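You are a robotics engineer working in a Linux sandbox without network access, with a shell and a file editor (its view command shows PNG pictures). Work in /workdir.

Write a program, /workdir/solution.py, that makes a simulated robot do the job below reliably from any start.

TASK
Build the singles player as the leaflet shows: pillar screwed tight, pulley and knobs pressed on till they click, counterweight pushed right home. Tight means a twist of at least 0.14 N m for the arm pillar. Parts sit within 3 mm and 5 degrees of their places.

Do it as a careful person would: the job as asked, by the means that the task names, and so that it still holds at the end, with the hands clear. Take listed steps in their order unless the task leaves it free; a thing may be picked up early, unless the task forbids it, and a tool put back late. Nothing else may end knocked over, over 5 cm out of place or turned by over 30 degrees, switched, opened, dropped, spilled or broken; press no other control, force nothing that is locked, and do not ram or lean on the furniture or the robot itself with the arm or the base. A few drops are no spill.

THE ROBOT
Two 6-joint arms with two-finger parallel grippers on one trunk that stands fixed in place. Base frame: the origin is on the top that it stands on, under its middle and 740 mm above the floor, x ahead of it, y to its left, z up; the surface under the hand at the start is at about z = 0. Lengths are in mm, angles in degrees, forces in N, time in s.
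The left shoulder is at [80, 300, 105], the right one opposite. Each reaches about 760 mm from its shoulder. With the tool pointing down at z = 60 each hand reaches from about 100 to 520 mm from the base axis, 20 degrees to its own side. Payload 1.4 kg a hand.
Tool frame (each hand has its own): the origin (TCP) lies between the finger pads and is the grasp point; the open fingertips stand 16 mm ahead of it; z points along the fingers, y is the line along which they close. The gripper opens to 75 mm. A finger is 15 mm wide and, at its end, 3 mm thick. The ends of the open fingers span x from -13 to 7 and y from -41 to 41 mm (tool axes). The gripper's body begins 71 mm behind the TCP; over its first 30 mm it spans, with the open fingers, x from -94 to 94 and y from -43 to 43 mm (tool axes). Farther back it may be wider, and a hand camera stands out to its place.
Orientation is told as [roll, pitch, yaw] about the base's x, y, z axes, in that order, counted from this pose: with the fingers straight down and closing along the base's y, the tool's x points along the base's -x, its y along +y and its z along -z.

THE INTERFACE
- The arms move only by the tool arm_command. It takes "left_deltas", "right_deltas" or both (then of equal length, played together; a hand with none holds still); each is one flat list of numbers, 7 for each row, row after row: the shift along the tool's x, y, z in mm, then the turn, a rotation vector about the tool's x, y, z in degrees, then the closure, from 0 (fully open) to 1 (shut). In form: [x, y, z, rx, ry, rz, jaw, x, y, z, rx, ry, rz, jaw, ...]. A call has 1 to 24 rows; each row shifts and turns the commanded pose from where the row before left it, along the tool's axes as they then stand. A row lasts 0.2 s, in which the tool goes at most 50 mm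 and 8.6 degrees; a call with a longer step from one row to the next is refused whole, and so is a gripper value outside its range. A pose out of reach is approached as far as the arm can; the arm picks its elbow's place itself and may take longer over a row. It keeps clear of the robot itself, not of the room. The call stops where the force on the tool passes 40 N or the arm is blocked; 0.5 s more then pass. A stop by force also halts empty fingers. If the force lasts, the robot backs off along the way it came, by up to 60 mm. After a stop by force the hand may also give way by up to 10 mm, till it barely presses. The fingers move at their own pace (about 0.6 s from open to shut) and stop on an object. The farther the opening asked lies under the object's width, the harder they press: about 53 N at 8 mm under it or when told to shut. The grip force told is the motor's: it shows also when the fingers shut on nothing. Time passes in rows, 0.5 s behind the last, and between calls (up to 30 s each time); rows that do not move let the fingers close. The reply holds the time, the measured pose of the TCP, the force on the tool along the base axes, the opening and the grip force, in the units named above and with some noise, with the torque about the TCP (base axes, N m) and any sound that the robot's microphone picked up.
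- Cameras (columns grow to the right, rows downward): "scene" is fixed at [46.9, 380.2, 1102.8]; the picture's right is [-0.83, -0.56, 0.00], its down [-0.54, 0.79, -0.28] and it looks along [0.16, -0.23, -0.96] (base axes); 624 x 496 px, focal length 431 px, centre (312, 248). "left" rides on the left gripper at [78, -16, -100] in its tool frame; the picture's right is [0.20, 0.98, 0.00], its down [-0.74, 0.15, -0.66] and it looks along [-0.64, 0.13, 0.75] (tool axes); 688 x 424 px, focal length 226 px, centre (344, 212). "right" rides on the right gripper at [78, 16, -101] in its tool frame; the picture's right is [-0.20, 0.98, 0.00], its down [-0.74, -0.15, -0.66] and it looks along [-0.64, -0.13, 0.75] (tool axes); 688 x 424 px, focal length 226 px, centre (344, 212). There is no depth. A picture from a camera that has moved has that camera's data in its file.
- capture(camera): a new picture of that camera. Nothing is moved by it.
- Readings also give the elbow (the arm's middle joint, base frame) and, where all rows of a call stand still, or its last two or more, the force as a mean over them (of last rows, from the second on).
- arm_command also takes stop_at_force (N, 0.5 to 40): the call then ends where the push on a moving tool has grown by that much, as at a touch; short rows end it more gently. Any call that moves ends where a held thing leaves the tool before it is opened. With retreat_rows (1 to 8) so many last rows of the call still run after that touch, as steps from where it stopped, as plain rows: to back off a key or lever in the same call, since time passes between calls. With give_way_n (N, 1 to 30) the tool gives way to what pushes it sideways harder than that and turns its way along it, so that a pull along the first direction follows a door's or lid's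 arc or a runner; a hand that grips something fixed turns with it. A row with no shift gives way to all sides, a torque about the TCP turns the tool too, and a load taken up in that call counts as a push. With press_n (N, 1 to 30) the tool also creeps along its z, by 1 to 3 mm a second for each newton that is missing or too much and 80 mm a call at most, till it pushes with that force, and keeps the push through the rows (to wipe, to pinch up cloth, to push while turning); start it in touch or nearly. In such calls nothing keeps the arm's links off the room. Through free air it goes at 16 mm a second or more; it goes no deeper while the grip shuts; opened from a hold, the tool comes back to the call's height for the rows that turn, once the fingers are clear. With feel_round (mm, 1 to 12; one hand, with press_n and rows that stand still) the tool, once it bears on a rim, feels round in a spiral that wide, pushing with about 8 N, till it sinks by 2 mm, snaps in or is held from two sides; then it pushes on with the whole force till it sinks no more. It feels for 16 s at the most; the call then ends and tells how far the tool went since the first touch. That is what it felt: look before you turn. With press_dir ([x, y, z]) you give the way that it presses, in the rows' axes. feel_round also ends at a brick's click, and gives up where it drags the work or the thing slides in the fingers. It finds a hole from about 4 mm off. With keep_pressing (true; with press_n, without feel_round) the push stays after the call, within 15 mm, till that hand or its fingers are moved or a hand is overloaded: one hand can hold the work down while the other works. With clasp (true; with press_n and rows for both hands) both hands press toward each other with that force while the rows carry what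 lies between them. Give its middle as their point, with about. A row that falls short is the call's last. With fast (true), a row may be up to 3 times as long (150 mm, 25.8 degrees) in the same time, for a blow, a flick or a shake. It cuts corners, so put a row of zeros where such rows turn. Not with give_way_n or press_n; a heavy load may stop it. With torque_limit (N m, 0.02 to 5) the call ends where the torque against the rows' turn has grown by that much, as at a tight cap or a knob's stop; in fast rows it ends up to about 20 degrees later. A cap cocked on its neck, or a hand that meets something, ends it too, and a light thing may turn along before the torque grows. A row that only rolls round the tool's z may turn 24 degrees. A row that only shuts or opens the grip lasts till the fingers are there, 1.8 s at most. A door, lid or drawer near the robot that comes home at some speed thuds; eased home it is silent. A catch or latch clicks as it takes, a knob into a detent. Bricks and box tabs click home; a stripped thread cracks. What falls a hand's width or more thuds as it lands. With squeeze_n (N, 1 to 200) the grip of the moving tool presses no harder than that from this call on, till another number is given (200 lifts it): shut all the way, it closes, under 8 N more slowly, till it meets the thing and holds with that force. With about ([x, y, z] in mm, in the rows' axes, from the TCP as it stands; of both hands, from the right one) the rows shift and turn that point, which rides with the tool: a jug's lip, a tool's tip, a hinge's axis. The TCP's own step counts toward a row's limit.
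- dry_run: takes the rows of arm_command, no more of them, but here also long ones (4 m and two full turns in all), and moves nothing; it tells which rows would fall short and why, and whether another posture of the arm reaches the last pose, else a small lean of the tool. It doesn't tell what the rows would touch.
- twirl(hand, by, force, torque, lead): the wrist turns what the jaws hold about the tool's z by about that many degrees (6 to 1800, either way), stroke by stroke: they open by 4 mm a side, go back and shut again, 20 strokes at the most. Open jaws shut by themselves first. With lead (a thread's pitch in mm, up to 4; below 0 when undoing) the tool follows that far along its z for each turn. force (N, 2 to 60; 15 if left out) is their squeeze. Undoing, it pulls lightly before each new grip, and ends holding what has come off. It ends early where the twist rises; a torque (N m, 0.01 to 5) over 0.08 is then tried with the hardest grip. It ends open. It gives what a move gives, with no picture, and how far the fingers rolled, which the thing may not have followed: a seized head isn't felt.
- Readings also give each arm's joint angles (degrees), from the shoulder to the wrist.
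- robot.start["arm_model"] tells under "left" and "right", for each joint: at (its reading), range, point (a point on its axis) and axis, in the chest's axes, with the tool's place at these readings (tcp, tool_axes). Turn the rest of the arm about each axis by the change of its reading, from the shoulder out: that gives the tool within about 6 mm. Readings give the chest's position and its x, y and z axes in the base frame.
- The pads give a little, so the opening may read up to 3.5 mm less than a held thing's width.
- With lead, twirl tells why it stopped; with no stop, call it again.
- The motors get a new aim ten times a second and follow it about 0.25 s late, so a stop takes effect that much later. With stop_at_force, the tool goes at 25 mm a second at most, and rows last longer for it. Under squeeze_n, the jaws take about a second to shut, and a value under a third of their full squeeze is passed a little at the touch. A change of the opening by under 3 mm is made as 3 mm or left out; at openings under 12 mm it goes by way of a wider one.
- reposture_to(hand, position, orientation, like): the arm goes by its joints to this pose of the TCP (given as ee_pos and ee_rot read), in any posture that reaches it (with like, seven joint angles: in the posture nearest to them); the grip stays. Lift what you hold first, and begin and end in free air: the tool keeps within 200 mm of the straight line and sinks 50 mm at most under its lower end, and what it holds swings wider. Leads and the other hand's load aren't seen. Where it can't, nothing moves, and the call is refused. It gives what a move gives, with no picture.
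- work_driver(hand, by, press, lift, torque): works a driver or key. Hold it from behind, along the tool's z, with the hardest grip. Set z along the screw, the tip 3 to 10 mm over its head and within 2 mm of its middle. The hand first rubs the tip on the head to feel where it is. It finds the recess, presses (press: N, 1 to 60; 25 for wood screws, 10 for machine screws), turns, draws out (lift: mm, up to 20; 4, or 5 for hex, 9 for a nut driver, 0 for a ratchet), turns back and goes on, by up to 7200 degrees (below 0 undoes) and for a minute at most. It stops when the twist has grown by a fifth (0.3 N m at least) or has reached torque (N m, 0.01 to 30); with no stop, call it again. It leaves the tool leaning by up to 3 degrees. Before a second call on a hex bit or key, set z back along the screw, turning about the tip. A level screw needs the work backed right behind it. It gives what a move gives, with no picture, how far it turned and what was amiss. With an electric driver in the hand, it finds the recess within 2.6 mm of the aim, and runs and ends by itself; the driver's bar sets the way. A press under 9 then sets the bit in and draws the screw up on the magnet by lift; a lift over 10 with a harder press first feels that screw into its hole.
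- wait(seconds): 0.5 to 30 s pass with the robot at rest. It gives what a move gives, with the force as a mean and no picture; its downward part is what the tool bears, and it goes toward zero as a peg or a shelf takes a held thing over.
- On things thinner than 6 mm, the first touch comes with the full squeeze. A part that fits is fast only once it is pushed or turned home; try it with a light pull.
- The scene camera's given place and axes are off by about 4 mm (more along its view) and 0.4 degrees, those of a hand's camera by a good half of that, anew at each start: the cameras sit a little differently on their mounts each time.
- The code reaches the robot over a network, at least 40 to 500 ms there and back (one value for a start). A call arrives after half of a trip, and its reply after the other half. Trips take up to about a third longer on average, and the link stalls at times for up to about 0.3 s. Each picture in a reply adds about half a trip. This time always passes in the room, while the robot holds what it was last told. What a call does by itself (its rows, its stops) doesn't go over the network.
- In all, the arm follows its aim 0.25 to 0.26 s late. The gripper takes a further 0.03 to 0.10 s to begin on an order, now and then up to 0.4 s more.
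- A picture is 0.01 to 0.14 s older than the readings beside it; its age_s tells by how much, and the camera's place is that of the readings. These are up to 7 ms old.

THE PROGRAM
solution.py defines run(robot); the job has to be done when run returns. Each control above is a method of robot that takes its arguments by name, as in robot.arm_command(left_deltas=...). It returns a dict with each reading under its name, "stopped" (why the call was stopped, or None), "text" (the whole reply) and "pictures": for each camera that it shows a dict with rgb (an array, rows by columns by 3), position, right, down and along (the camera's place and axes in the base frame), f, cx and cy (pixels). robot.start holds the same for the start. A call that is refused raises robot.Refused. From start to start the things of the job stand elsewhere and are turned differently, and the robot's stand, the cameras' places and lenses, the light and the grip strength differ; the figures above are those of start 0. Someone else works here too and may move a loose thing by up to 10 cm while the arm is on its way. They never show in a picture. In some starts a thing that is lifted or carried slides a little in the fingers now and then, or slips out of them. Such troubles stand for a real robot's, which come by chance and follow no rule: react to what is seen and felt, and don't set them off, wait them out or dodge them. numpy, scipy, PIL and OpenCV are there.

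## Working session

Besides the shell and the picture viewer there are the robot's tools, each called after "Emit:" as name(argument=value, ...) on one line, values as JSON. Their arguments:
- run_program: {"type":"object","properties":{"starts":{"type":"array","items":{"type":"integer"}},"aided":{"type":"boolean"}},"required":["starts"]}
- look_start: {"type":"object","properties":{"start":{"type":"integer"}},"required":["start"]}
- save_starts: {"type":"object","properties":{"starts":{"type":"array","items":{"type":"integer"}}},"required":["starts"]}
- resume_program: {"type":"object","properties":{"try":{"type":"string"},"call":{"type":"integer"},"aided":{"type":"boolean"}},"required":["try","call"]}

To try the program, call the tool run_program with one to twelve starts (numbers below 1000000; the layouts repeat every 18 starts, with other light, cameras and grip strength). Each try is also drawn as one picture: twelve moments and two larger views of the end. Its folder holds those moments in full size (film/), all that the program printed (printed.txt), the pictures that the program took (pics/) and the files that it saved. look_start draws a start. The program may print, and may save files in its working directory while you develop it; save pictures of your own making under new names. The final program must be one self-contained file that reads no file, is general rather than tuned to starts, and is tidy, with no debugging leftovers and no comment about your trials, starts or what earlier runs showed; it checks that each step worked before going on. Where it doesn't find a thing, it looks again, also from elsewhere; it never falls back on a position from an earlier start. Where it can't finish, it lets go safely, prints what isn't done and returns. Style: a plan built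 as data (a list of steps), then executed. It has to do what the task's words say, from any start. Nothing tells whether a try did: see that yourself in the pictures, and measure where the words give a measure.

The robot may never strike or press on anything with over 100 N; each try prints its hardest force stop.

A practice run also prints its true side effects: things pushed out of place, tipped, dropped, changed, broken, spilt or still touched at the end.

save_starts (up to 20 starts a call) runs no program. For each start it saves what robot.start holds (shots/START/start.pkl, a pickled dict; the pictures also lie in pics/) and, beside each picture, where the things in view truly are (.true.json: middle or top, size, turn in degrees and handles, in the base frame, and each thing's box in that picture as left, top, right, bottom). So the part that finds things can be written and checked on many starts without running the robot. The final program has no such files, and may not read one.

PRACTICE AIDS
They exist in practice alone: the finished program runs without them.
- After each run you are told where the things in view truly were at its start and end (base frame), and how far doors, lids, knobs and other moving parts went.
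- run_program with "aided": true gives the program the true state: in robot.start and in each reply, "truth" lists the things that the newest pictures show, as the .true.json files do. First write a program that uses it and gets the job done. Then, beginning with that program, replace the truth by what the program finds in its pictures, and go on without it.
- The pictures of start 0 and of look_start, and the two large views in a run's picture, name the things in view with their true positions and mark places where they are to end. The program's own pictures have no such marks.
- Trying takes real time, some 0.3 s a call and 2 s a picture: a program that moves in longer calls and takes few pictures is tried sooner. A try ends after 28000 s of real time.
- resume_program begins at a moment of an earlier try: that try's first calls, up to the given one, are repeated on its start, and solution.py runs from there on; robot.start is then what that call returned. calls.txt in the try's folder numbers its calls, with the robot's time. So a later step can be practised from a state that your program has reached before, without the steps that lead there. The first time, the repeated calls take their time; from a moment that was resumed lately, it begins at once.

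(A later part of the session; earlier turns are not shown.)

```bash
cd /workdir; cat src/h_job.py
```

```text
# ---------------------------------------------------------------- taking parts and fitting them

THREAD = 1080.      # how far the pillar turns till it is down


def lined_up(part, X, goal):
    """Of all the poses in which the part would look as at `goal`, the one nearest to X."""
    if part.two_faced and X[:3, 2] @ goal[:3, 2] < 0:
        goal = goal @ part.flip
    M = inv(goal) @ X
    yaw = heading((M[0, 0] + M[1, 1], M[1, 0] - M[0, 1]))
    return goal @ rz(np.round(yaw * part.folds / 360) * 360 / part.folds if part.folds else yaw)


def offset(part, X, goal):
    """How the part at X is shifted and turned from the goal, along the goal's axes."""
    return untwist(inv(goal) @ lined_up(part, goal, X))


class Builder(Finder):
    def __init__(self, robot):
        super().__init__(robot)
        self.taken = None       # the hold on the part in hand, as it was when the fingers shut
        self.held = None        # that hold as last seen
        self.fast = False       # whether the present step's part is known to be tight, or to go no further
        self.last_at = None     # where that part was last
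        self.misled = []        # places where it was thought to be, but could not be seen or taken
        self.shunned = []       # poses of the tool at which something went wrong

    @property
    def clicked(self):
        return self.sounds[-1:] in (['snap'], ['click'])

    @property
    def swung(self):
        """Whether the part in hand has turned in the fingers by more than the hand can safely make up for."""
        return norm(untwist(inv(self.taken.grip) @ self.held.grip)[3:]) > 25

    # Looking closely

    def inspect(self, view, part, screens=()):
        """Measures how the part sits in the fingers; it takes plain evidence to believe that it has slid or swung."""
        T = self.held.arm.tool(view.q)

        def refit(X, spread, about=T, rounds=COARSE, swell=.005):
            return fit([view], part.solids, X, spread, about, rounds, screens, swell)

        def better(old, new, by):
            return new if new.support * min(1, 1.1 * new.count / max(old.count, 1)) > old.support + by else old

        was = T @ inv(self.held.grip)
        seen = refit(was, (2, 1, 2, .1, .1, .1), T, COARSE if self.held is self.taken else COARSE[4:], .022)
        if part is TONE_ARM:        # the fingers hold its round pivot, so they don't set its turn
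            for yaw in (0, -7, 7):
                seen = better(seen, refit(was @ rz(yaw), (1.5, 1.5, 1.5, 1, 1, 4), was), .01)
            was = seen.pose
        seen = better(seen, refit(was, (8, 1.5, 8, .1, .1, .1)), .05)
        pivot = shift(*part.middle(inv(self.taken.grip)))
        starts = [seen.pose] + [T @ shift(z=slide) @ pivot @ ry(swing) @ inv(self.taken.grip @ pivot)
                                for slide in (0, 7) for swing in range(-60, 61, 20)]
        seen = better(seen, max((refit(X, (6, 1.5, 6, 2, 8, 2)) for X in starts), key=SUPPORT), .1)
        if seen.support < .25:
            raise Trouble(f'the {part.name} is not to be seen in the fingers')
        self.held = replace(self.held, grip=inv(seen.pose) @ T)
        return seen

    def sight_seat(self, view, step, screens):
        """The step's seat as this picture tells it. What has play is no guide to it, unless it bears the seat."""
        model, screens = list(PLINTH), list(screens)
        for done in self.built:
            solids = done.part.solids
            steady = len(solids) - done.part.swinging * ((done.part, step.part) != (TONE_ARM, WEIGHT))
            model += placed(solids[:steady], done.seat)
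            screens += [solid.grown(2) for solid in placed(solids[steady:], self.plinth @ done.seat)]
        about = self.plinth @ shift(*step.seat[:3, 3])
        seen = fit([view], model, self.plinth, (5, 5, 4, 1, 1, 1.5), about, screens=screens)
        if seen.support < .52:
            seen = max(seen, *(fit([view], model, shift(*way * 9) @ self.plinth, (6, 6, 4, 1, 1, 4), about, screens=screens)
                               for way in circle(1, 0, 6)), key=SUPPORT)
        if seen.support < .42:
            raise Adrift('the plinth is not where it was')
        if norm(move(seen.pose @ inv(self.plinth), about[:3, 3])[:2] - about[:2, 3]) > 3.5:
            self.plinth = levelled(seen.pose, PLINTH_TOP)
        return seen.pose @ step.seat

    def sight_both(self, step):
        """Sees the part in hand and its seat in one picture. Gives the tool's pose that would seat it, and the seat."""
        arm, part = self.held.arm, step.part
        view = self.look(arm)
        self.inspect(view, part, placed(PLINTH, self.plinth) + self.assembly())
        seat = self.sight_seat(view, step, placed(self.load(part), arm.tool()))
        return self.aim_for(part, seat), seat

    def check(self, step, arm):
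        """Looks at the part on its post or in its socket. Gives its pose and its seat's."""
        part, view = step.part, self.look(arm)
        seat = self.sight_seat(view, step, placed(part.solids, self.loose[part]))
        screens = placed(PLINTH[:1] + placed(self.assembly(), inv(self.plinth)), seat @ inv(step.seat))
        finds = []
        for short in np.arange(0, step.travel, 4):
            seen = fit([view], part.solids, seat @ shift(z=short), (.8, .8, 4, 1, 1, 3), seat @ shift(z=short),
                       screens=screens, swell=.01)
            possible = offset(part, seen.pose, seat)[2] > -5
            finds.append(Find(self.rated([view], part, seen, screens) * possible, seen.pose, seen.support))
        merit, X, _ = max(finds, key=MERIT)
        if merit < .42:
            raise Astray(f'the {part.name} is not in its place')
        self.loose[part] = self.plinth @ step.seat @ inv(seat) @ X
        return X, seat

    # Taking and putting

    def load(self, part):
        return placed(part.solids, inv(self.held.grip))

    def aim_for(self, part, X):
        """The tool's pose that brings the held part to X, or to a pose as good."""
        arm, grip = self.held.arm, self.held.grip
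        return lined_up(part, arm.tool() @ inv(grip), X) @ grip

    def proud(self, part):
        """How far the fingertips reach below the held part: it is let go that far above its seat."""
        T = self.held.arm.tool()
        return np.clip(part.lowest(T @ inv(self.held.grip)) - move(T, BLADE)[:, 2].min() + 1, 0, 4)

    def reach(self, arm, T, load=()):
        q = arm.solve(T, .5)
        if q is None:
            raise Trouble(f'the {arm.name} arm cannot reach there')
        self.park(self.other(arm))
        self.travel(arm, q, load)

    def hover(self, hold, height=HOVER):
        """Brings the open hand over a hold."""
        hold.arm.jaw = hold.opening
        self.reach(hold.arm, shift(z=height) @ hold.tool)

    def descend(self, arm, goal):
        """Lowers the open fingers round a part."""
        arm.glide(shift(z=12) @ goal, 12)
        arm.glide(goal, 5)
        for _ in range(3):
            if arm.tool()[2, 3] - goal[2, 3] < 4:
                return
            arm.nudge(shift(z=2) @ goal)
        raise Trouble('the fingers have come down on something')

    def withdraw(self, arm, height=HOVER):
        """Lifts the hand straight up, as far as it can; at the end of its reach it draws in as it rises."""
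        paths = (arm.straight(shift(z=height * share) @ arm.tool(), step=12) for share in (1, .7, .4))
        return arm.drive(next(filter(None, paths), None) or joint_path(arm, [arm.q, raised(arm, arm.q, height)], 12, 3))

    def grasp(self, part, hold):
        """Shuts the fingers on the part; if they meet something wider, such as its cradle, they try higher up."""
        arm = hold.arm
        self.descend(arm, hold.tool)
        for lift in (0, 3, 5):
            arm.settle(shift(z=lift) @ hold.tool, 1.3)
            miss = untwist(inv(shift(z=lift) @ hold.tool) @ arm.tool())
            arm.grip(0, squeeze_n=200)
            if arm.width < hold.width - 5:
                break
            if arm.width < hold.width + 2.5:
                self.taken = self.held = replace(hold, grip=hold.grip @ shift(miss[0], 0, miss[2]))
                del self.loose[part]
                return
            arm.grip(hold.opening)
        raise Trouble(f'the {part.name} is not rightly between the fingers')

    def side_views(self, part, hold):
        """A picture with the hand turned aside, if the part lies where one picture can't tell its height and slant."""
        arm, X = hold.arm, hold.pose
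        for angle in () if self.lies_low(part, X) and self.off_edge(part, X, 3) else (50, -50):
            q = arm.solve(shift(z=HOVER + 15) @ hold.tool @ rz(angle))
            if q is not None and self.room(arm, q, self.obstacles(arm, parked=True), 10) >= 10:
                with suppress(Trouble):
                    self.reach(arm, arm.tool(q))
                    return [self.look(arm)]
        return []

    def pick(self, part, hold):
        """Takes the part up, unless a close look shows that it lies otherwise than was planned for."""
        arm, views = hold.arm, self.side_views(part, hold)
        self.hover(hold)
        self.study([*views, self.look(arm)], part)
        change = offset(part, self.loose[part], hold.pose)
        if norm(change[:3]) > 9 or norm(change[3:]) > 11:
            return False
        self.grasp(part, replace(hold, pose=hold.pose @ twist(change)))
        if not self.withdraw(arm):
            raise Trouble(f'the {part.name} did not come up')
        self.inspect(self.look(arm), part)
        return True

    def let_go(self, part, X):
        """Opens the fingers and draws the hand back, leaving the part at X."""
        arm, width = self.held.arm, self.held.width
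        self.loose[part], self.taken, self.held = X, None, None
        arm.grip(width + SLACK)
        self.withdraw(arm)

    def put_down(self, part, hold):
        arm = hold.arm
        self.reach(arm, shift(z=HOVER) @ hold.tool, self.load(part))
        self.inspect(self.look(arm), part)
        goal = self.aim_for(part, hold.pose)
        if self.swung or not arm.straight(shift(z=6) @ goal) or arm.solve(goal) is None:
            goal = hold.tool
        arm.glide(shift(z=6) @ goal, 12)
        arm.settle(shift(z=6) @ goal, 1.5)
        arm.push(goal, -UP, 3, 3)
        arm.ease()
        X = arm.tool() @ inv(self.held.grip)
        self.let_go(part, self.laid(part, untilted(squared(part, X) if X[2, 2] < .7 else X), part.middle(X)))
        self.study([self.look(arm)], part)

    # Fitting

    def offer(self, step, aside):
        """Brings the part to just short of where it first touches. Gives the tool's goal and the way to it."""
        arm = self.held.arm
        goal, seat = self.sight_both(step)
        if self.swung:
            raise Trouble(f'the {step.part.name} has swung in the fingers')
        way, aside = -seat[:3, 2], shift(*seat[:3, :2] @ aside)
        arm.glide(shift(*-way * (step.travel + 8.5)) @ aside @ goal, 6)
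        arm.creep(aside @ goal, way, step.travel + 4.5)
        return aside @ self.sight_both(step)[0], way

    def enter(self, step, goal, way):
        """Lets the part find its post or socket under a light push. Gives how far it stays short of its seat."""
        arm = self.held.arm
        free = arm.creep(goal, way, step.travel - 2.5)
        if step.how == 'squeeze':       # turning the hand now would shake the weight off the tube's end
            if free:
                arm.creep(goal, way, step.stiff + 1.5)
            arm.push(shift(*(goal - arm.tool())[:3, 3] - way * (step.stiff - 3)) @ arm.tool(), way, 3.5)
            arm.ease()
            return (self.sight_both(step)[0] - arm.tool())[:3, 3] @ way
        short = arm.push(goal, way, 4) if free else step.travel
        if short > (step.travel + step.stiff) / 2:
            arm.ease()
            arm.send([arm.aim] * 3, press_n=8, press_dir=(way @ arm.tool()[:3, :3]).tolist(), feel_round=9)
            arm.recentre()
            short = arm.push(goal, way, 4)
        return short

    def press(self, step, goal, way):
        """Pushes the part home. Gives how far it stays short."""
        return 0. if self.clicked else self.held.arm.push(goal, way, step.force, 9 if step.how == 'click' else 2)

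    def insert(self, step):
        """Sets the part in hand, which is near its seat, on its post or into its socket and lets it go."""
        arm, part = self.held.arm, step.part
        for aside in ((0, 0), (0, 0), (0, 1.5), (0, -1.5), (1.5, 0), (-1.5, 0)):
            goal, way = self.offer(step, aside)
            short = self.enter(step, goal, way)
            entered = short < (step.travel + step.stiff + self.proud(part)) / 2 and arm.off_line(goal, way) < 7
            if entered and (step.how in ('press', 'click') or step.how == 'slip' and short > 1.5):
                short = self.press(step, goal, way)
                entered = short < (4 + self.proud(part) if step.how == 'slip' else step.travel - 4)
            arm.ease()
            if entered and arm.off_line(goal, way) < 9:
                return self.let_go(part, self.plinth @ step.seat @ shift(z=max(short, 0)))
            arm.glide(shift(*-way * (step.travel + 8 - short)) @ arm.tool(), 4, 0 * way)
        if part.blind and self.taken.pose[2, 2] < .5:       # as it lay, one end may have been taken for the other
            self.taken, self.held = (replace(hold, pose=hold.pose @ part.flip, grip=inv(part.flip) @ hold.grip)
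                                     for hold in (self.taken, self.held))
        raise Trouble(f'the {part.name} does not go on')

    def reseat(self, step):
        """Takes hold of a part that is not quite in its seat, and pushes it home or sets it on anew.

        Tells whether a second look showed that it needs neither.
        """
        part, hold = step.part, self.seating(step)
        self.hover(hold, step.travel + STANDOFF)
        X, seat = self.check(step, hold.arm)
        if self.known_fast(step) and self.sits_right(step, X, seat):
            return True
        self.grasp(part, replace(hold, pose=lined_up(part, hold.pose, X)))
        _, _, short, _, _, yaw = offset(part, X, seat)
        askew = part is TONE_ARM and abs(yaw) > 2.5       # its tube lies on the rest or beside it
        if not askew:
            short = self.press(step, self.aim_for(part, seat), -seat[:3, 2])
            hold.arm.ease()
        self.fast = short < 1 and not askew
        if askew or step.how == 'slip' and short > 2 + self.proud(part) or step.how == 'click' and not self.clicked:
            self.withdraw(hold.arm, step.travel + 8 - max(short, 0))
            self.insert(step)
        else:
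            self.let_go(part, self.plinth @ step.seat @ shift(z=max(short, 0)))
        return False

    def stroke(self, hold, seat, span, squeeze, torque, pace):
        """Grips the pillar and turns it by the span, or till the twist rises by that torque. Gives how far it got."""
        arm = hold.arm
        arc = [arm.solve(seat @ rz(-angle) @ hold.grip, .3) for angle in np.linspace(0, span, int(span / pace) + 1)]
        if any(q is None for q in arc):
            raise Trouble(f'the {arm.name} arm cannot turn there')
        arm.settle(seat @ hold.grip, 1.5)
        arm.grip(0, squeeze_n=squeeze)
        if abs(arm.width - hold.width + 1) > 4:
            raise Trouble('the pillar is not between the fingers')
        stopped = not arm.drive(arc[1:], arm.strain_for(-3 * UP, arm.q), torque_limit=torque)
        back = np.argmin(norm(np.array(arc) - arm.q))
        arm.ease()
        arm.grip(hold.width + 8, squeeze_n=200)
        arm.drive(arc[back::-1][::int(8 / pace)] + arc[:1])
        return back * span / (len(arc) - 1), stopped

    def screw(self, step):
        """Runs the pillar down with a light grip, tightens it with a firm one, and tries whether it is tight."""
        stroke = Planner(self, step).strokes()
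        hold, span, turned, self.fast = stroke[0], 10 * (len(stroke) - 1), 0, False
        self.hover(hold, 24)
        seat = shift(z=3) @ self.check(step, hold.arm)[1]
        self.descend(hold.arm, seat @ hold.grip)
        while not self.fast and turned < 2 * THREAD:
            angle, stopped = self.stroke(hold, seat, span, 15, .1, 8)
            turned += max(angle, 30)
            if stopped or turned > THREAD + 60:
                turned += self.stroke(hold, seat, min(span, 45), 200, .3, 2.5)[0]
                angle, stopped = self.stroke(hold, seat, min(span, 25), 200, .17, 2.5)
                self.fast = stopped and angle < 15
        hold.arm.grip(hold.width + SLACK)
        self.withdraw(hold.arm)

    def squeeze(self, step):
        """Pushes the weight home between the fingers, the other one bearing on the tone arm's pivot."""
        part = step.part
        planned = np.clip(offset(part, self.loose[part], self.plinth @ step.seat)[2], 0, step.travel - 2)
        hold = Planner(self, step, self.shunned).pinch(planned)
        arm = hold.arm
        self.hover(hold, 30)
        X, seat = self.check(step, arm)
        short, home = offset(part, X, seat)[2], PIVOT_TO_WEIGHT + WEIGHT_LENGTH

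        def astride(gap):
            return seat @ shift(z=(gap + planned) / 2) @ hold.grip

        self.descend(arm, astride(short))
        arm.settle(astride(short), 1.3)
        for gap in np.linspace(short, 0, 5)[1:]:
            arm.jaw = home + gap - 2
            arm.glide(astride(gap), 3, np.zeros(3))
        arm.grip(0, squeeze_n=45)
        self.fast = abs(arm.width - home + 1.5) < 2.5
        arm.grip(home + SLACK, squeeze_n=200)
        self.withdraw(arm)

    # The course of a step

    def seating(self, step):
        planner = Planner(self, step, self.shunned)
        return planner.match(planner.seatings())[0]

    def on_post(self, step, X):
        miss = offset(step.part, X, self.plinth @ step.seat)
        return norm(miss[:2]) < 5 and -4 < miss[2] < step.travel + 1 and norm(miss[3:5]) < 8

    def known_fast(self, step):
        return self.clicked if step.how == 'click' else self.fast

    def sits_right(self, step, X, seat):
        _, _, short, _, _, yaw = offset(step.part, X, seat)
        return abs(yaw) < 3.5 and (short < 3 if self.known_fast(step) else short < 2 and step.how in ('slip', 'press'))

    def bring(self, step):
        """Carries the part to its seat, or to where it can be taken in a way that suits the seat."""
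        part = step.part
        take, put, final = Planner(self, step, self.shunned).next_carry(self.loose[part])
        if not self.pick(part, take):
            return
        self.fast = False
        if final:
            self.reach(put.arm, put.pose @ shift(z=step.travel + STANDOFF) @ put.grip, self.load(part))
            self.insert(step)
        else:
            self.put_down(part, put)

    def finish(self, step):
        """Checks the part in its seat and does what it still needs. Tells whether it needed nothing."""
        place = step.part.middle(self.plinth @ step.seat)
        arm = min(self.arms, key=lambda arm: norm(arm.tool()[:3, 3] - place))
        if norm(arm.tool()[:3, 3] - place) > 110:
            hold = self.seating(step)
            arm = hold.arm
            self.hover(hold, max(HOVER, step.travel + STANDOFF))
        remedy = {'screw': self.screw, 'squeeze': self.squeeze}.get(step.how, self.reseat)
        return self.sits_right(step, *self.check(step, arm)) or bool(remedy(step))

    def recover(self, step, trouble):
        """Gets the hands free again after trouble; a part that is still held goes back to where it was."""
        part = step.part
        arm = max(self.arms, key=lambda arm: abs(arm.q - PARKED).max())
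        lying = part in self.loose and not self.on_post(step, self.loose[part])
        if not isinstance(trouble, Astray):
            self.shunned.append(arm.tool())
        elif lying:
            self.misled.append(self.last_at)
        if isinstance(trouble, Astray) or lying and len(self.shunned) > 1:
            self.loose.pop(part, None)
        if self.held and abs(arm.width - self.held.width) > 7:
            self.last_at, self.taken, self.held = arm.tool()[:3, 3], None, None
            if norm(self.last_at - (self.plinth @ step.seat)[:3, 3]) < 70:
                self.loose[part] = self.plinth @ step.seat
        if not self.held:
            arm.grip(max(arm.width + SLACK * SNUG, arm.jaw), squeeze_n=200)
        if arm.tool()[2, 3] < 140 and not self.withdraw(arm) and arm.stopped:
            raise Trouble(f'the {arm.name} arm was stopped as it drew back')
        if isinstance(trouble, Adrift):
            self.refind_plinth()
        if self.held:
            self.put_down(part, Planner(self, step).way_out(self.taken))

    def advance(self, step):
        """Does the next thing that the step needs. Tells whether the step is done."""
        part = step.part
        if part not in self.loose:
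            mirages = [a for a, b in itertools.combinations(self.misled, 2) if norm(a - b) < 40]
            self.seek([part], None if mirages else self.last_at, mirages=mirages)
        if part not in self.loose:
            self.loose = {}
            self.seek([other for other in PARTS if all(other is not done.part for done in self.built)])
        if part not in self.loose:
            raise Astray(f'the {part.name} is nowhere to be seen')
        self.last_at = part.middle(self.loose[part])
        if self.on_post(step, self.loose[part]):
            return self.finish(step)
        self.bring(step)
        return False

    def carry_out(self, step):
        """Works at a step till it is done; it gives up after too much trouble, or the same trouble too often."""
        troubles, pending = [], None
        self.fast, self.last_at, self.misled, self.shunned = False, None, [], []
        self.sounds.clear()
        for _ in range(32):
            try:
                if pending:
                    self.recover(step, pending)
                    if troubles.count(str(pending)) > 5:
                        break
                pending = None
                if self.advance(step):
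                    del self.loose[step.part]
                    self.built.append(step)
                    return
            except Trouble as trouble:
                troubles, pending = [*troubles, str(trouble)], trouble
        raise Trouble(troubles[-1] if troubles else f'the {step.part.name} does not seat')

    def prepare(self):
        self.get_bearings()
        self.calibrate()
        self.seek(PARTS, known=self.views)

    def clear_hands(self):
        """Sets down what may still be held, and draws both arms back."""
        if self.held:
            arm = self.held.arm
            with suppress(Trouble):
                arm.push(shift(z=-arm.tool()[2, 3]) @ arm.tool(), -UP, 3)
            arm.grip(self.held.opening)
            self.withdraw(arm)
        for arm in self.arms:
            with suppress(Trouble):
                self.park(arm)


def run(robot):
    builder = Builder(robot)
    try:
        builder.prepare()
        for step in PLAN:
            builder.carry_out(step)
    except (Trouble, robot.Refused) as trouble:
        left = ', '.join(step.part.name for step in PLAN if step not in builder.built)
        print(f'Stopped, as {trouble}. Not fitted: {left}.')
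    if builder.leaflet is not None:
        builder.clear_hands()
```

```bash
cd /workdir; cat src/d_arm.py
```

```text
# ---------------------------------------------------------------- the arms

LOW = np.array([-148., -88, 27, -88, 2, -118])
HIGH = np.array([173., 118, 175, 88, 178, 118])
STRETCHED = 38.     # with the elbow straighter than this, the hand is hard to place
PLAY = np.array([.28, .7, .52, .4, .39, .38])      # how far friction lets each joint trail its command
STIFFNESS = np.array([80., 80, 80, 10, 10, 10])    # of the joints, in N m a radian
# How an arm differs from its readings: joint offsets, the sag of three joints, the shift and tilt of its foot.
USUAL_ERRORS = np.array([0, 0, .2, 0, 0, 0, .43, .13, .45, 0, 0, 0, -.1, -.7])
ERROR_SPREAD = np.array([1, 1, 1, 4, 3, 3, .2, .25, .3, 15, 10, 5, .5, .6])
PARKED = np.array([-50., -25, 100, 75, 90, 0])
FLEX = .2           # mm a newton that the arm bends without its readings telling
OPEN = 75.
LEEWAY = 10.        # how much nearer than their rough shapes tell the robot may let a hand come to its own arm
GRIPPER = shift(-44, 0, -166.3) @ ry(180)

# A finger, as from its inner face: a tapering blade, and a heel that flares out behind it.
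BLADE = np.array([(x, y, z) for x, thickness, z in ((7.5, 3, 15.5), (-5, 3, 15.5), (-26, 5, -3), (-53, 15, -33),
                                                    (-53, 25, -65), (8, 25, -65), (8, 25, -55)) for y in (0, thickness)])
HEEL = np.array([(x, y, z) for x, thickness, z in ((-53, 15, -33), (-94, 21, -51), (-94, 21, -65), (-53, 25, -65))
                 for y in (0, thickness)])
FINGERS = [(Solid(shape * (1, side, 1)), side) for shape in (BLADE, HEEL) for side in (1, -1)]
HAND = [Box((-94, -50, -105), (10, 50, -64), step=50), Box((-82, -38, -205), (-6, 38, -105), step=50)]
CAMERA_BODY = np.array([(x, y, z) for x in (62, 94) for y in (-33, 1) for z in (-84, -120)]
                       + [(0, y, z) for y in (-10, 10) for z in (-118, -145)])
LINKS = [rod(50, -105, 45), Box((-36, -40, 30), (36, 40, 300), step=50),
         Solid([(x, y, z) for y in (-42, 42) for x, z in ((-38, -36), (-38, 96), (40, -36), (280, 25), (280, 96))]),
         Solid([(x, y, z) for y in (-42, 42)
                for x, z in ((-40, -105), (-40, 30), (40, 30), (90, -36), (90, -110))])]

# Edges of the left gripper's two fingers that its camera sees, as from the finger's inner face.
FINGER_EDGES = {-1: [((6.8, -2.1, 14.7), (6, -7.1, -11.2)), ((6, -7.1, -11.2), (7.2, -24.5, -55.5)),
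                     ((7.8, -24.7, -62.3), (8, -4.8, -62.3)), ((-3.1, .9, 13.6), (-21.1, .7, -10.3)),
                     ((-21.1, .7, -10.3), (-40.3, .7, -52.6))],
                1: [((6.7, 2.5, 14.7), (5.9, 7.7, -10)), ((5.9, 7.7, -10), (7.3, 23.4, -53.3)),
                    ((6.6, -.7, 14.1), (7.4, 2.6, -54.2)), ((-18.7, .5, .6), (-43.1, .5, -33.8)),
                    ((7.8, -29.9, -64.2), (7.8, 22.1, -64.1))]}


class Wires(Solid):
    """Lines that show in a picture but screen nothing."""

    def hides(self, eye, points, grow=0.):
        return np.zeros(len(points), bool)


def fingers(width):
    return [finger.moved(shift(y=side * width / 2)) for finger, side in FINGERS]


def read_pose(position, orientation):
    return shift(*position) @ rz(orientation[2]) @ ry(orientation[1]) @ rx(orientation[0]) @ ry(180)


class Arm:
    """One arm: its kinematics as read and as calibrated, and moves that allow for its soft joints."""

    def __init__(self, robot, name, sounds):
        self.robot, self.name, self.side = robot, name, 1 if name == 'left' else -1
        self.camera, self.camera_body = Camera(robot, name), Solid(CAMERA_BODY * (1, self.side, 1))
        self.foot, self.errors = np.array([60., 300 * self.side]), USUAL_ERRORS
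        self.droop = np.zeros(6)        # the middle of each joint's play
        self.strain = np.zeros(6)       # how far the command leads each joint for the sake of a push
        self.jaw, self.sounds = OPEN, sounds
        self.take(robot.start)
        self.aim, self.home = self.frames(self.q)[-1], self.q
        self.rated_mount = self.mount = inv(self.aim) @ camera_pose(robot.start['pictures'][name])

    # Kinematics

    def frames(self, q):
        """The links' poses and the tool's, going by the readings alone."""
        foot = shift(*self.foot, 105) @ rz(-self.side * q[0])
        upper = foot @ shift(20) @ ry(q[1])
        fore = upper @ shift(z=264) @ ry(q[2] - 90)
        wrist = fore @ shift(245, 0, 60) @ ry(q[3] - 90)
        tool = wrist @ shift(z=-74) @ rx(self.side * (q[4] - 90)) @ rz(self.side * q[5]) @ GRIPPER
        return foot, upper, fore, wrist, tool

    def joints(self, T):
        """The inverse of frames; beyond the arm's length the elbow is straight."""
        T = T @ inv(GRIPPER)
        wrist = T[:3, 3] - (*self.foot, 105)
        azimuth = heading(wrist)
        M = rz(-azimuth) @ T
        pitch = np.arctan2(M[0, 2], M[2, 2])
        angles = self.elbow(norm(wrist[:2]) - 20 + 74 * np.sin(pitch), wrist[2] + 74 * np.cos(pitch))
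        return np.array([-self.side * azimuth, *angles, np.degrees(pitch) - sum(angles) + 180,
                         90 - self.side * np.degrees(np.arcsin(M[1, 2])), self.side * heading(M[1, 1::-1])])

    @staticmethod
    def elbow(out, up):
        """The shoulder's and the elbow's angle that put the forearm's end there."""
        fore = np.hypot(245, 60)
        cosine = np.clip((out ** 2 + up ** 2 - 264 ** 2 - fore ** 2) / (2 * 264 * fore), -1, 1)
        bend = np.arccos(cosine)
        return np.degrees([np.arctan2(out, up) - np.arctan2(fore * np.sin(bend), 264 + fore * cosine),
                           bend + np.arctan2(60, 245)])

    def offsets(self, q, errors):
        """How far the joints truly stand from their readings."""
        upper, fore, hand = np.radians(np.cumsum(q[1:4]) - (0, 90, 180))
        wrist = -1.04 * np.sin(hand)
        elbow = .1 * wrist + .44 * np.cos(fore) + .11 * np.sin(fore)
        return errors[:6] + np.r_[0, errors[6:9] * (elbow + .8 * np.sin(upper), elbow, wrist), 0, 0]

    def footing(self, errors):
        return shift(*self.foot) @ twist(np.r_[errors[9:], 0]) @ shift(*-self.foot)

    def tool(self, q=None, errors=None):
        """Where the tool truly is."""
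        q, errors = self.q if q is None else q, self.errors if errors is None else errors
        return self.footing(errors) @ self.frames(q + self.offsets(q, errors))[-1]

    def solve(self, T, spare=1.5):
        """The readings at which the tool truly is at T, or None if that is too near a joint's limit."""
        true = self.joints(inv(self.footing(self.errors)) @ T)
        q = true - self.offsets(true - self.errors[:6], self.errors)
        return q if (q > LOW + spare).all() and (q < HIGH - spare).all() else None

    def body(self, q=None, width=None):
        """The solids of the hand, and those of the links."""
        q = self.q if q is None else q
        *links, tool = self.footing(self.errors) @ self.frames(q + self.offsets(q, self.errors))
        hand = placed([*fingers(self.width if width is None else width), *HAND, self.camera_body], tool)
        return hand, [link.moved(T) for link, T in zip(LINKS, links)]

    # Commands

    def take(self, reply):
        self.q = self.joints(read_pose(reply[self.name + '_ee_pos'], reply[self.name + '_ee_rot']))
        self.width, self.stopped, self.text = reply[self.name + '_width'], reply['stopped'], reply['text']
        self.sounds += re.findall('snap|click|pop', ''.join(re.findall('heard:.*', self.text)))

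    def resign(self):
        """Gives up the commanded pose for the one that was reached, as the robot does after a stop."""
        self.aim, self.strain = self.frames(self.q)[-1], np.zeros(6)

    def send(self, aims, **options):
        """Commands these poses of the tool, in the readings' terms, one a row."""
        rows = []
        for aim in aims:
            step = untwist(inv(self.aim) @ aim)
            for left in range(int(max(norm(step[:3]) / 49, norm(step[3:]) / 8.4)) + 1, 0, -1):
                step = untwist(inv(self.aim) @ aim) / left
                rows.append([*step, 1 - self.jaw / OPEN])
                self.aim = self.aim @ twist(step)
        for i in range(0, len(rows), 24):
            self.take(self.robot.arm_command(**{self.name + '_deltas': np.ravel(rows[i:i + 24]).tolist()}, **options))
            if self.stopped or 'out of reach' in self.text:
                self.resign() if self.stopped else self.recentre()
                return False
        return True

    def allows(self, path, last):
        """Whether the robot, which keeps well clear of itself, would go through the path's last postures."""
        picks = np.unique(np.linspace(0, len(path) - 1, 20).round().astype(int))
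        aims = [self.aim, *(self.frames(path[i])[-1] for i in picks)]
        rows = [[*untwist(inv(a) @ b), 1 - self.jaw / OPEN] for a, b in zip(aims, aims[1:])]
        try:
            text = self.robot.dry_run(**{self.name + '_deltas': np.ravel(rows).tolist()})['text']
        except self.robot.Refused:
            return True
        short = re.search(r'short: row ([\d, ]+)', text)
        return not short or picks[int(re.findall(r'\d+', short[1])[-1]) - 1] < len(path) - last

    def cramped(self, q):
        """Whether the hand comes near the arm's own foot or the mast."""
        hand, links = self.body(q, OPEN)
        return Obstacles(links[:2] + MAST).room(hand, 36, 36) < 36

    def drive(self, path, strain=None, **options):
        """Takes the joints along a path, leading each by its play and, in touch, by the strain that it is to bear."""
        lead, at = np.clip(self.joints(self.aim) - self.q + self.droop - self.strain, -PLAY, PLAY) - self.droop, self.q
        self.strain = np.zeros(6) if strain is None else strain
        way, run, aims = np.zeros(6), np.zeros(6), []
        for q in path:
            moving = abs(q - at) > .04
            now = np.where(moving, np.sign(q - at), way)
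            run = np.where(now == way, run, 0) + moving * abs(q - at)
            lead = np.where(moving, now * PLAY - self.droop, lead)
            way, at = now, np.where(moving, q, at)
            aims.append(self.frames(np.clip(at + lead + self.strain, LOW + .2, HIGH - .2))[-1])
        done = self.send(aims, **options)
        if done and strain is None:
            self.droop += .4 * (run > .8) * (self.q - self.joints(self.aim) + way * PLAY - self.droop)
        return done

    def nudge(self, goal):
        """A small correction, made with the joints that can make it most exactly."""
        now = self.tool()
        lead = self.joints(self.aim) - self.q + self.droop
        J = np.array([untwist(inv(now) @ self.tool(self.q + row)) for row in np.eye(6)]).T
        scale = np.array([1, 1, 1, .6, .6, .8])
        J, miss = J * scale[:, None], untwist(inv(now) @ goal) * scale
        best = None
        for used in itertools.product((0, 1), repeat=6):
            A = J * used
            change = np.linalg.solve(A.T @ A + .3 * np.eye(6), A.T @ miss)
            doubt = np.where(lead * np.sign(change) > .3 * PLAY, .1, .2)
            cost = np.square(miss - A @ change).sum() + np.square(A * doubt).sum()
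            if best is None or cost < best[0]:
                best = cost, change
        way = np.sign(best[1])
        lead = np.where(way == 0, np.clip(lead, -.5 * PLAY, .5 * PLAY), way * np.maximum(lead * way, .65 * PLAY))
        if not self.send([self.frames(np.clip(self.q + best[1] + lead - self.droop, LOW + .2, HIGH - .2))[-1]]):
            raise Trouble(f'the {self.name} arm was stopped')

    def straight(self, goal, start=None, step=20.):
        """The joints' path for a straight move, or None if it leaves the arm's reach."""
        start = self.tool() if start is None else start
        v, swing = untwist(inv(start) @ goal), abs(self.joints(goal) - self.joints(start)).max()
        n = int(max(norm(v[:3]) / step, norm(v[3:]) / 5, swing / 3.5)) + 1
        path = [self.solve(start @ twist(v * t), .3) for t in np.r_[np.arange(1, n) / n, 1 - .2 / n, 1]]
        return None if any(q is None for q in path) else path

    def strain_for(self, force, q):
        """How far the command must lead each joint for the tool to push with that force."""
        levers = np.array([self.tool(q + row)[:3, 3] for row in np.eye(6)]) - self.tool(q)[:3, 3]
        return np.degrees(np.degrees(levers / 1000) @ force / STIFFNESS)

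    def glide(self, goal, step=20., force=None):
        """Moves the tool straight to the goal, pushing there with the force if one is given."""
        path = self.straight(goal, step=step)
        if path is None:
            raise Trouble(f'the {self.name} arm cannot reach there')
        if not self.drive(path, None if force is None else self.strain_for(force, self.q)) and force is None:
            raise Trouble(f'the {self.name} arm was stopped')

    def settle(self, goal, within):
        """Corrects the tool's pose in free air till it is within so many mm of the goal."""
        for _ in range(5):
            miss = untwist(inv(goal) @ self.tool())
            if norm(miss[:3]) < within and norm(miss[3:]) < 1.2:
                break
            self.nudge(goal)

    def off_line(self, goal, way):
        """How far the tool is beside the line that leads along `way` to the goal."""
        return norm(np.cross((self.tool() - goal)[:3, 3], way))

    def creep(self, goal, way, until):
        """Steps along `way`, closely on the line to the goal, till that is `until` mm off. Tells if it got there."""
        stalls, was = 0, np.inf
        for _ in range(18):
            miss = (goal - self.tool())[:3, 3]
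            short = miss @ way
            if short < until + .6:
                return True
            stalls, was = stalls + 1 if was - short < .3 else 0, short
            free = short > until + 4.5      # so far off, it is friction that holds the arm and not a touch
            if stalls > (4 if free else 2):
                break
            stride = (1.7 if norm(miss - short * way) < .8 else .7) + .8 * stalls * free
            self.nudge(shift(*way * (stride - short)) @ goal)
        return False

    def push(self, goal, way, most, beyond=1.5):
        """Goes on along `way` till it is past the goal, hears a snap or pushes with `most`.

        The tool keeps the goal's orientation but follows whatever guides it sideways. Gives how far it stays short.
        """
        force, was, heard = 0., None, len(self.sounds)
        for _ in range(25):
            at = self.tool()[:3, 3]
            short = (goal[:3, 3] - at) @ way + FLEX * force
            if was is not None:
                force = max(0., force + .7 * (stride - was + short))
                if short < -beyond or force > most or self.stopped or self.sounds[heard:]:
                    break
            stride, was = np.clip(short + 3, 5, 5 if was is None else 9), short
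            self.glide(shift(*at + stride * way - goal[:3, 3]) @ goal, 4, force * way)
        return short

    def ease(self):
        """Ends a push where the tool stands."""
        self.drive([self.q] * 2, np.zeros(6))

    def recentre(self):
        """Makes the present pose the commanded one, after a call that has moved the command by itself."""
        roll, pitch, yaw = Rotation.from_matrix((self.frames(self.q)[-1] @ ry(180))[:3, :3]).as_euler('xyz', degrees=True)
        self.resign()
        self.take(self.robot.reposture_to(hand=self.name, position=self.aim[:3, 3].tolist(), orientation=[roll, pitch, yaw]))

    def grip(self, width, **options):
        self.jaw = float(np.clip(width, 0, OPEN))
        self.send([self.aim], **options)

    # The hand's camera

    def look(self, beside):
        """Takes a picture; if the arm has stirred since it was last read, it waits and takes another."""
        for _ in range(4):
            view = self.camera.capture()
            if norm(view.eye - (self.frames(self.q)[-1] @ self.rated_mount)[:3, 3]) < 3:
                break
            self.take(self.robot.wait(seconds=.5))
        view.arm, view.q, view.width, view.beside = self, self.q, self.width, beside
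        self.aim_view(view)
        return view

    def aim_view(self, view):
        hand, links = self.body(view.q, view.width)
        view.T, view.screens = self.tool(view.q) @ self.mount, hand[:-1] + links[:2] + view.beside

    def find_mount(self, views):
        """Measures how the camera sits on the hand, from the open fingers in its pictures."""
        lines = [(np.array(line) + (0, side * OPEN / 2, 0)) * (1, self.side, 1)
                 for side, edges in FINGER_EDGES.items() for line in edges]
        views = [copy.copy(view) for view in views]
        for view in views:
            view.T, view.screens = self.rated_mount, []
        wires = [Wires(np.vstack(lines), lines=lines, step=2.5)]
        fits = [fit(views, wires, shift(x, y), (2.5, 2.5, 2.5, .2, .2, .2), self.rated_mount, FINE)
                for x in (-2.5, 2.5) for y in (-2, 2)]
        self.mount = inv(max(fits, key=SUPPORT).pose) @ self.rated_mount
```

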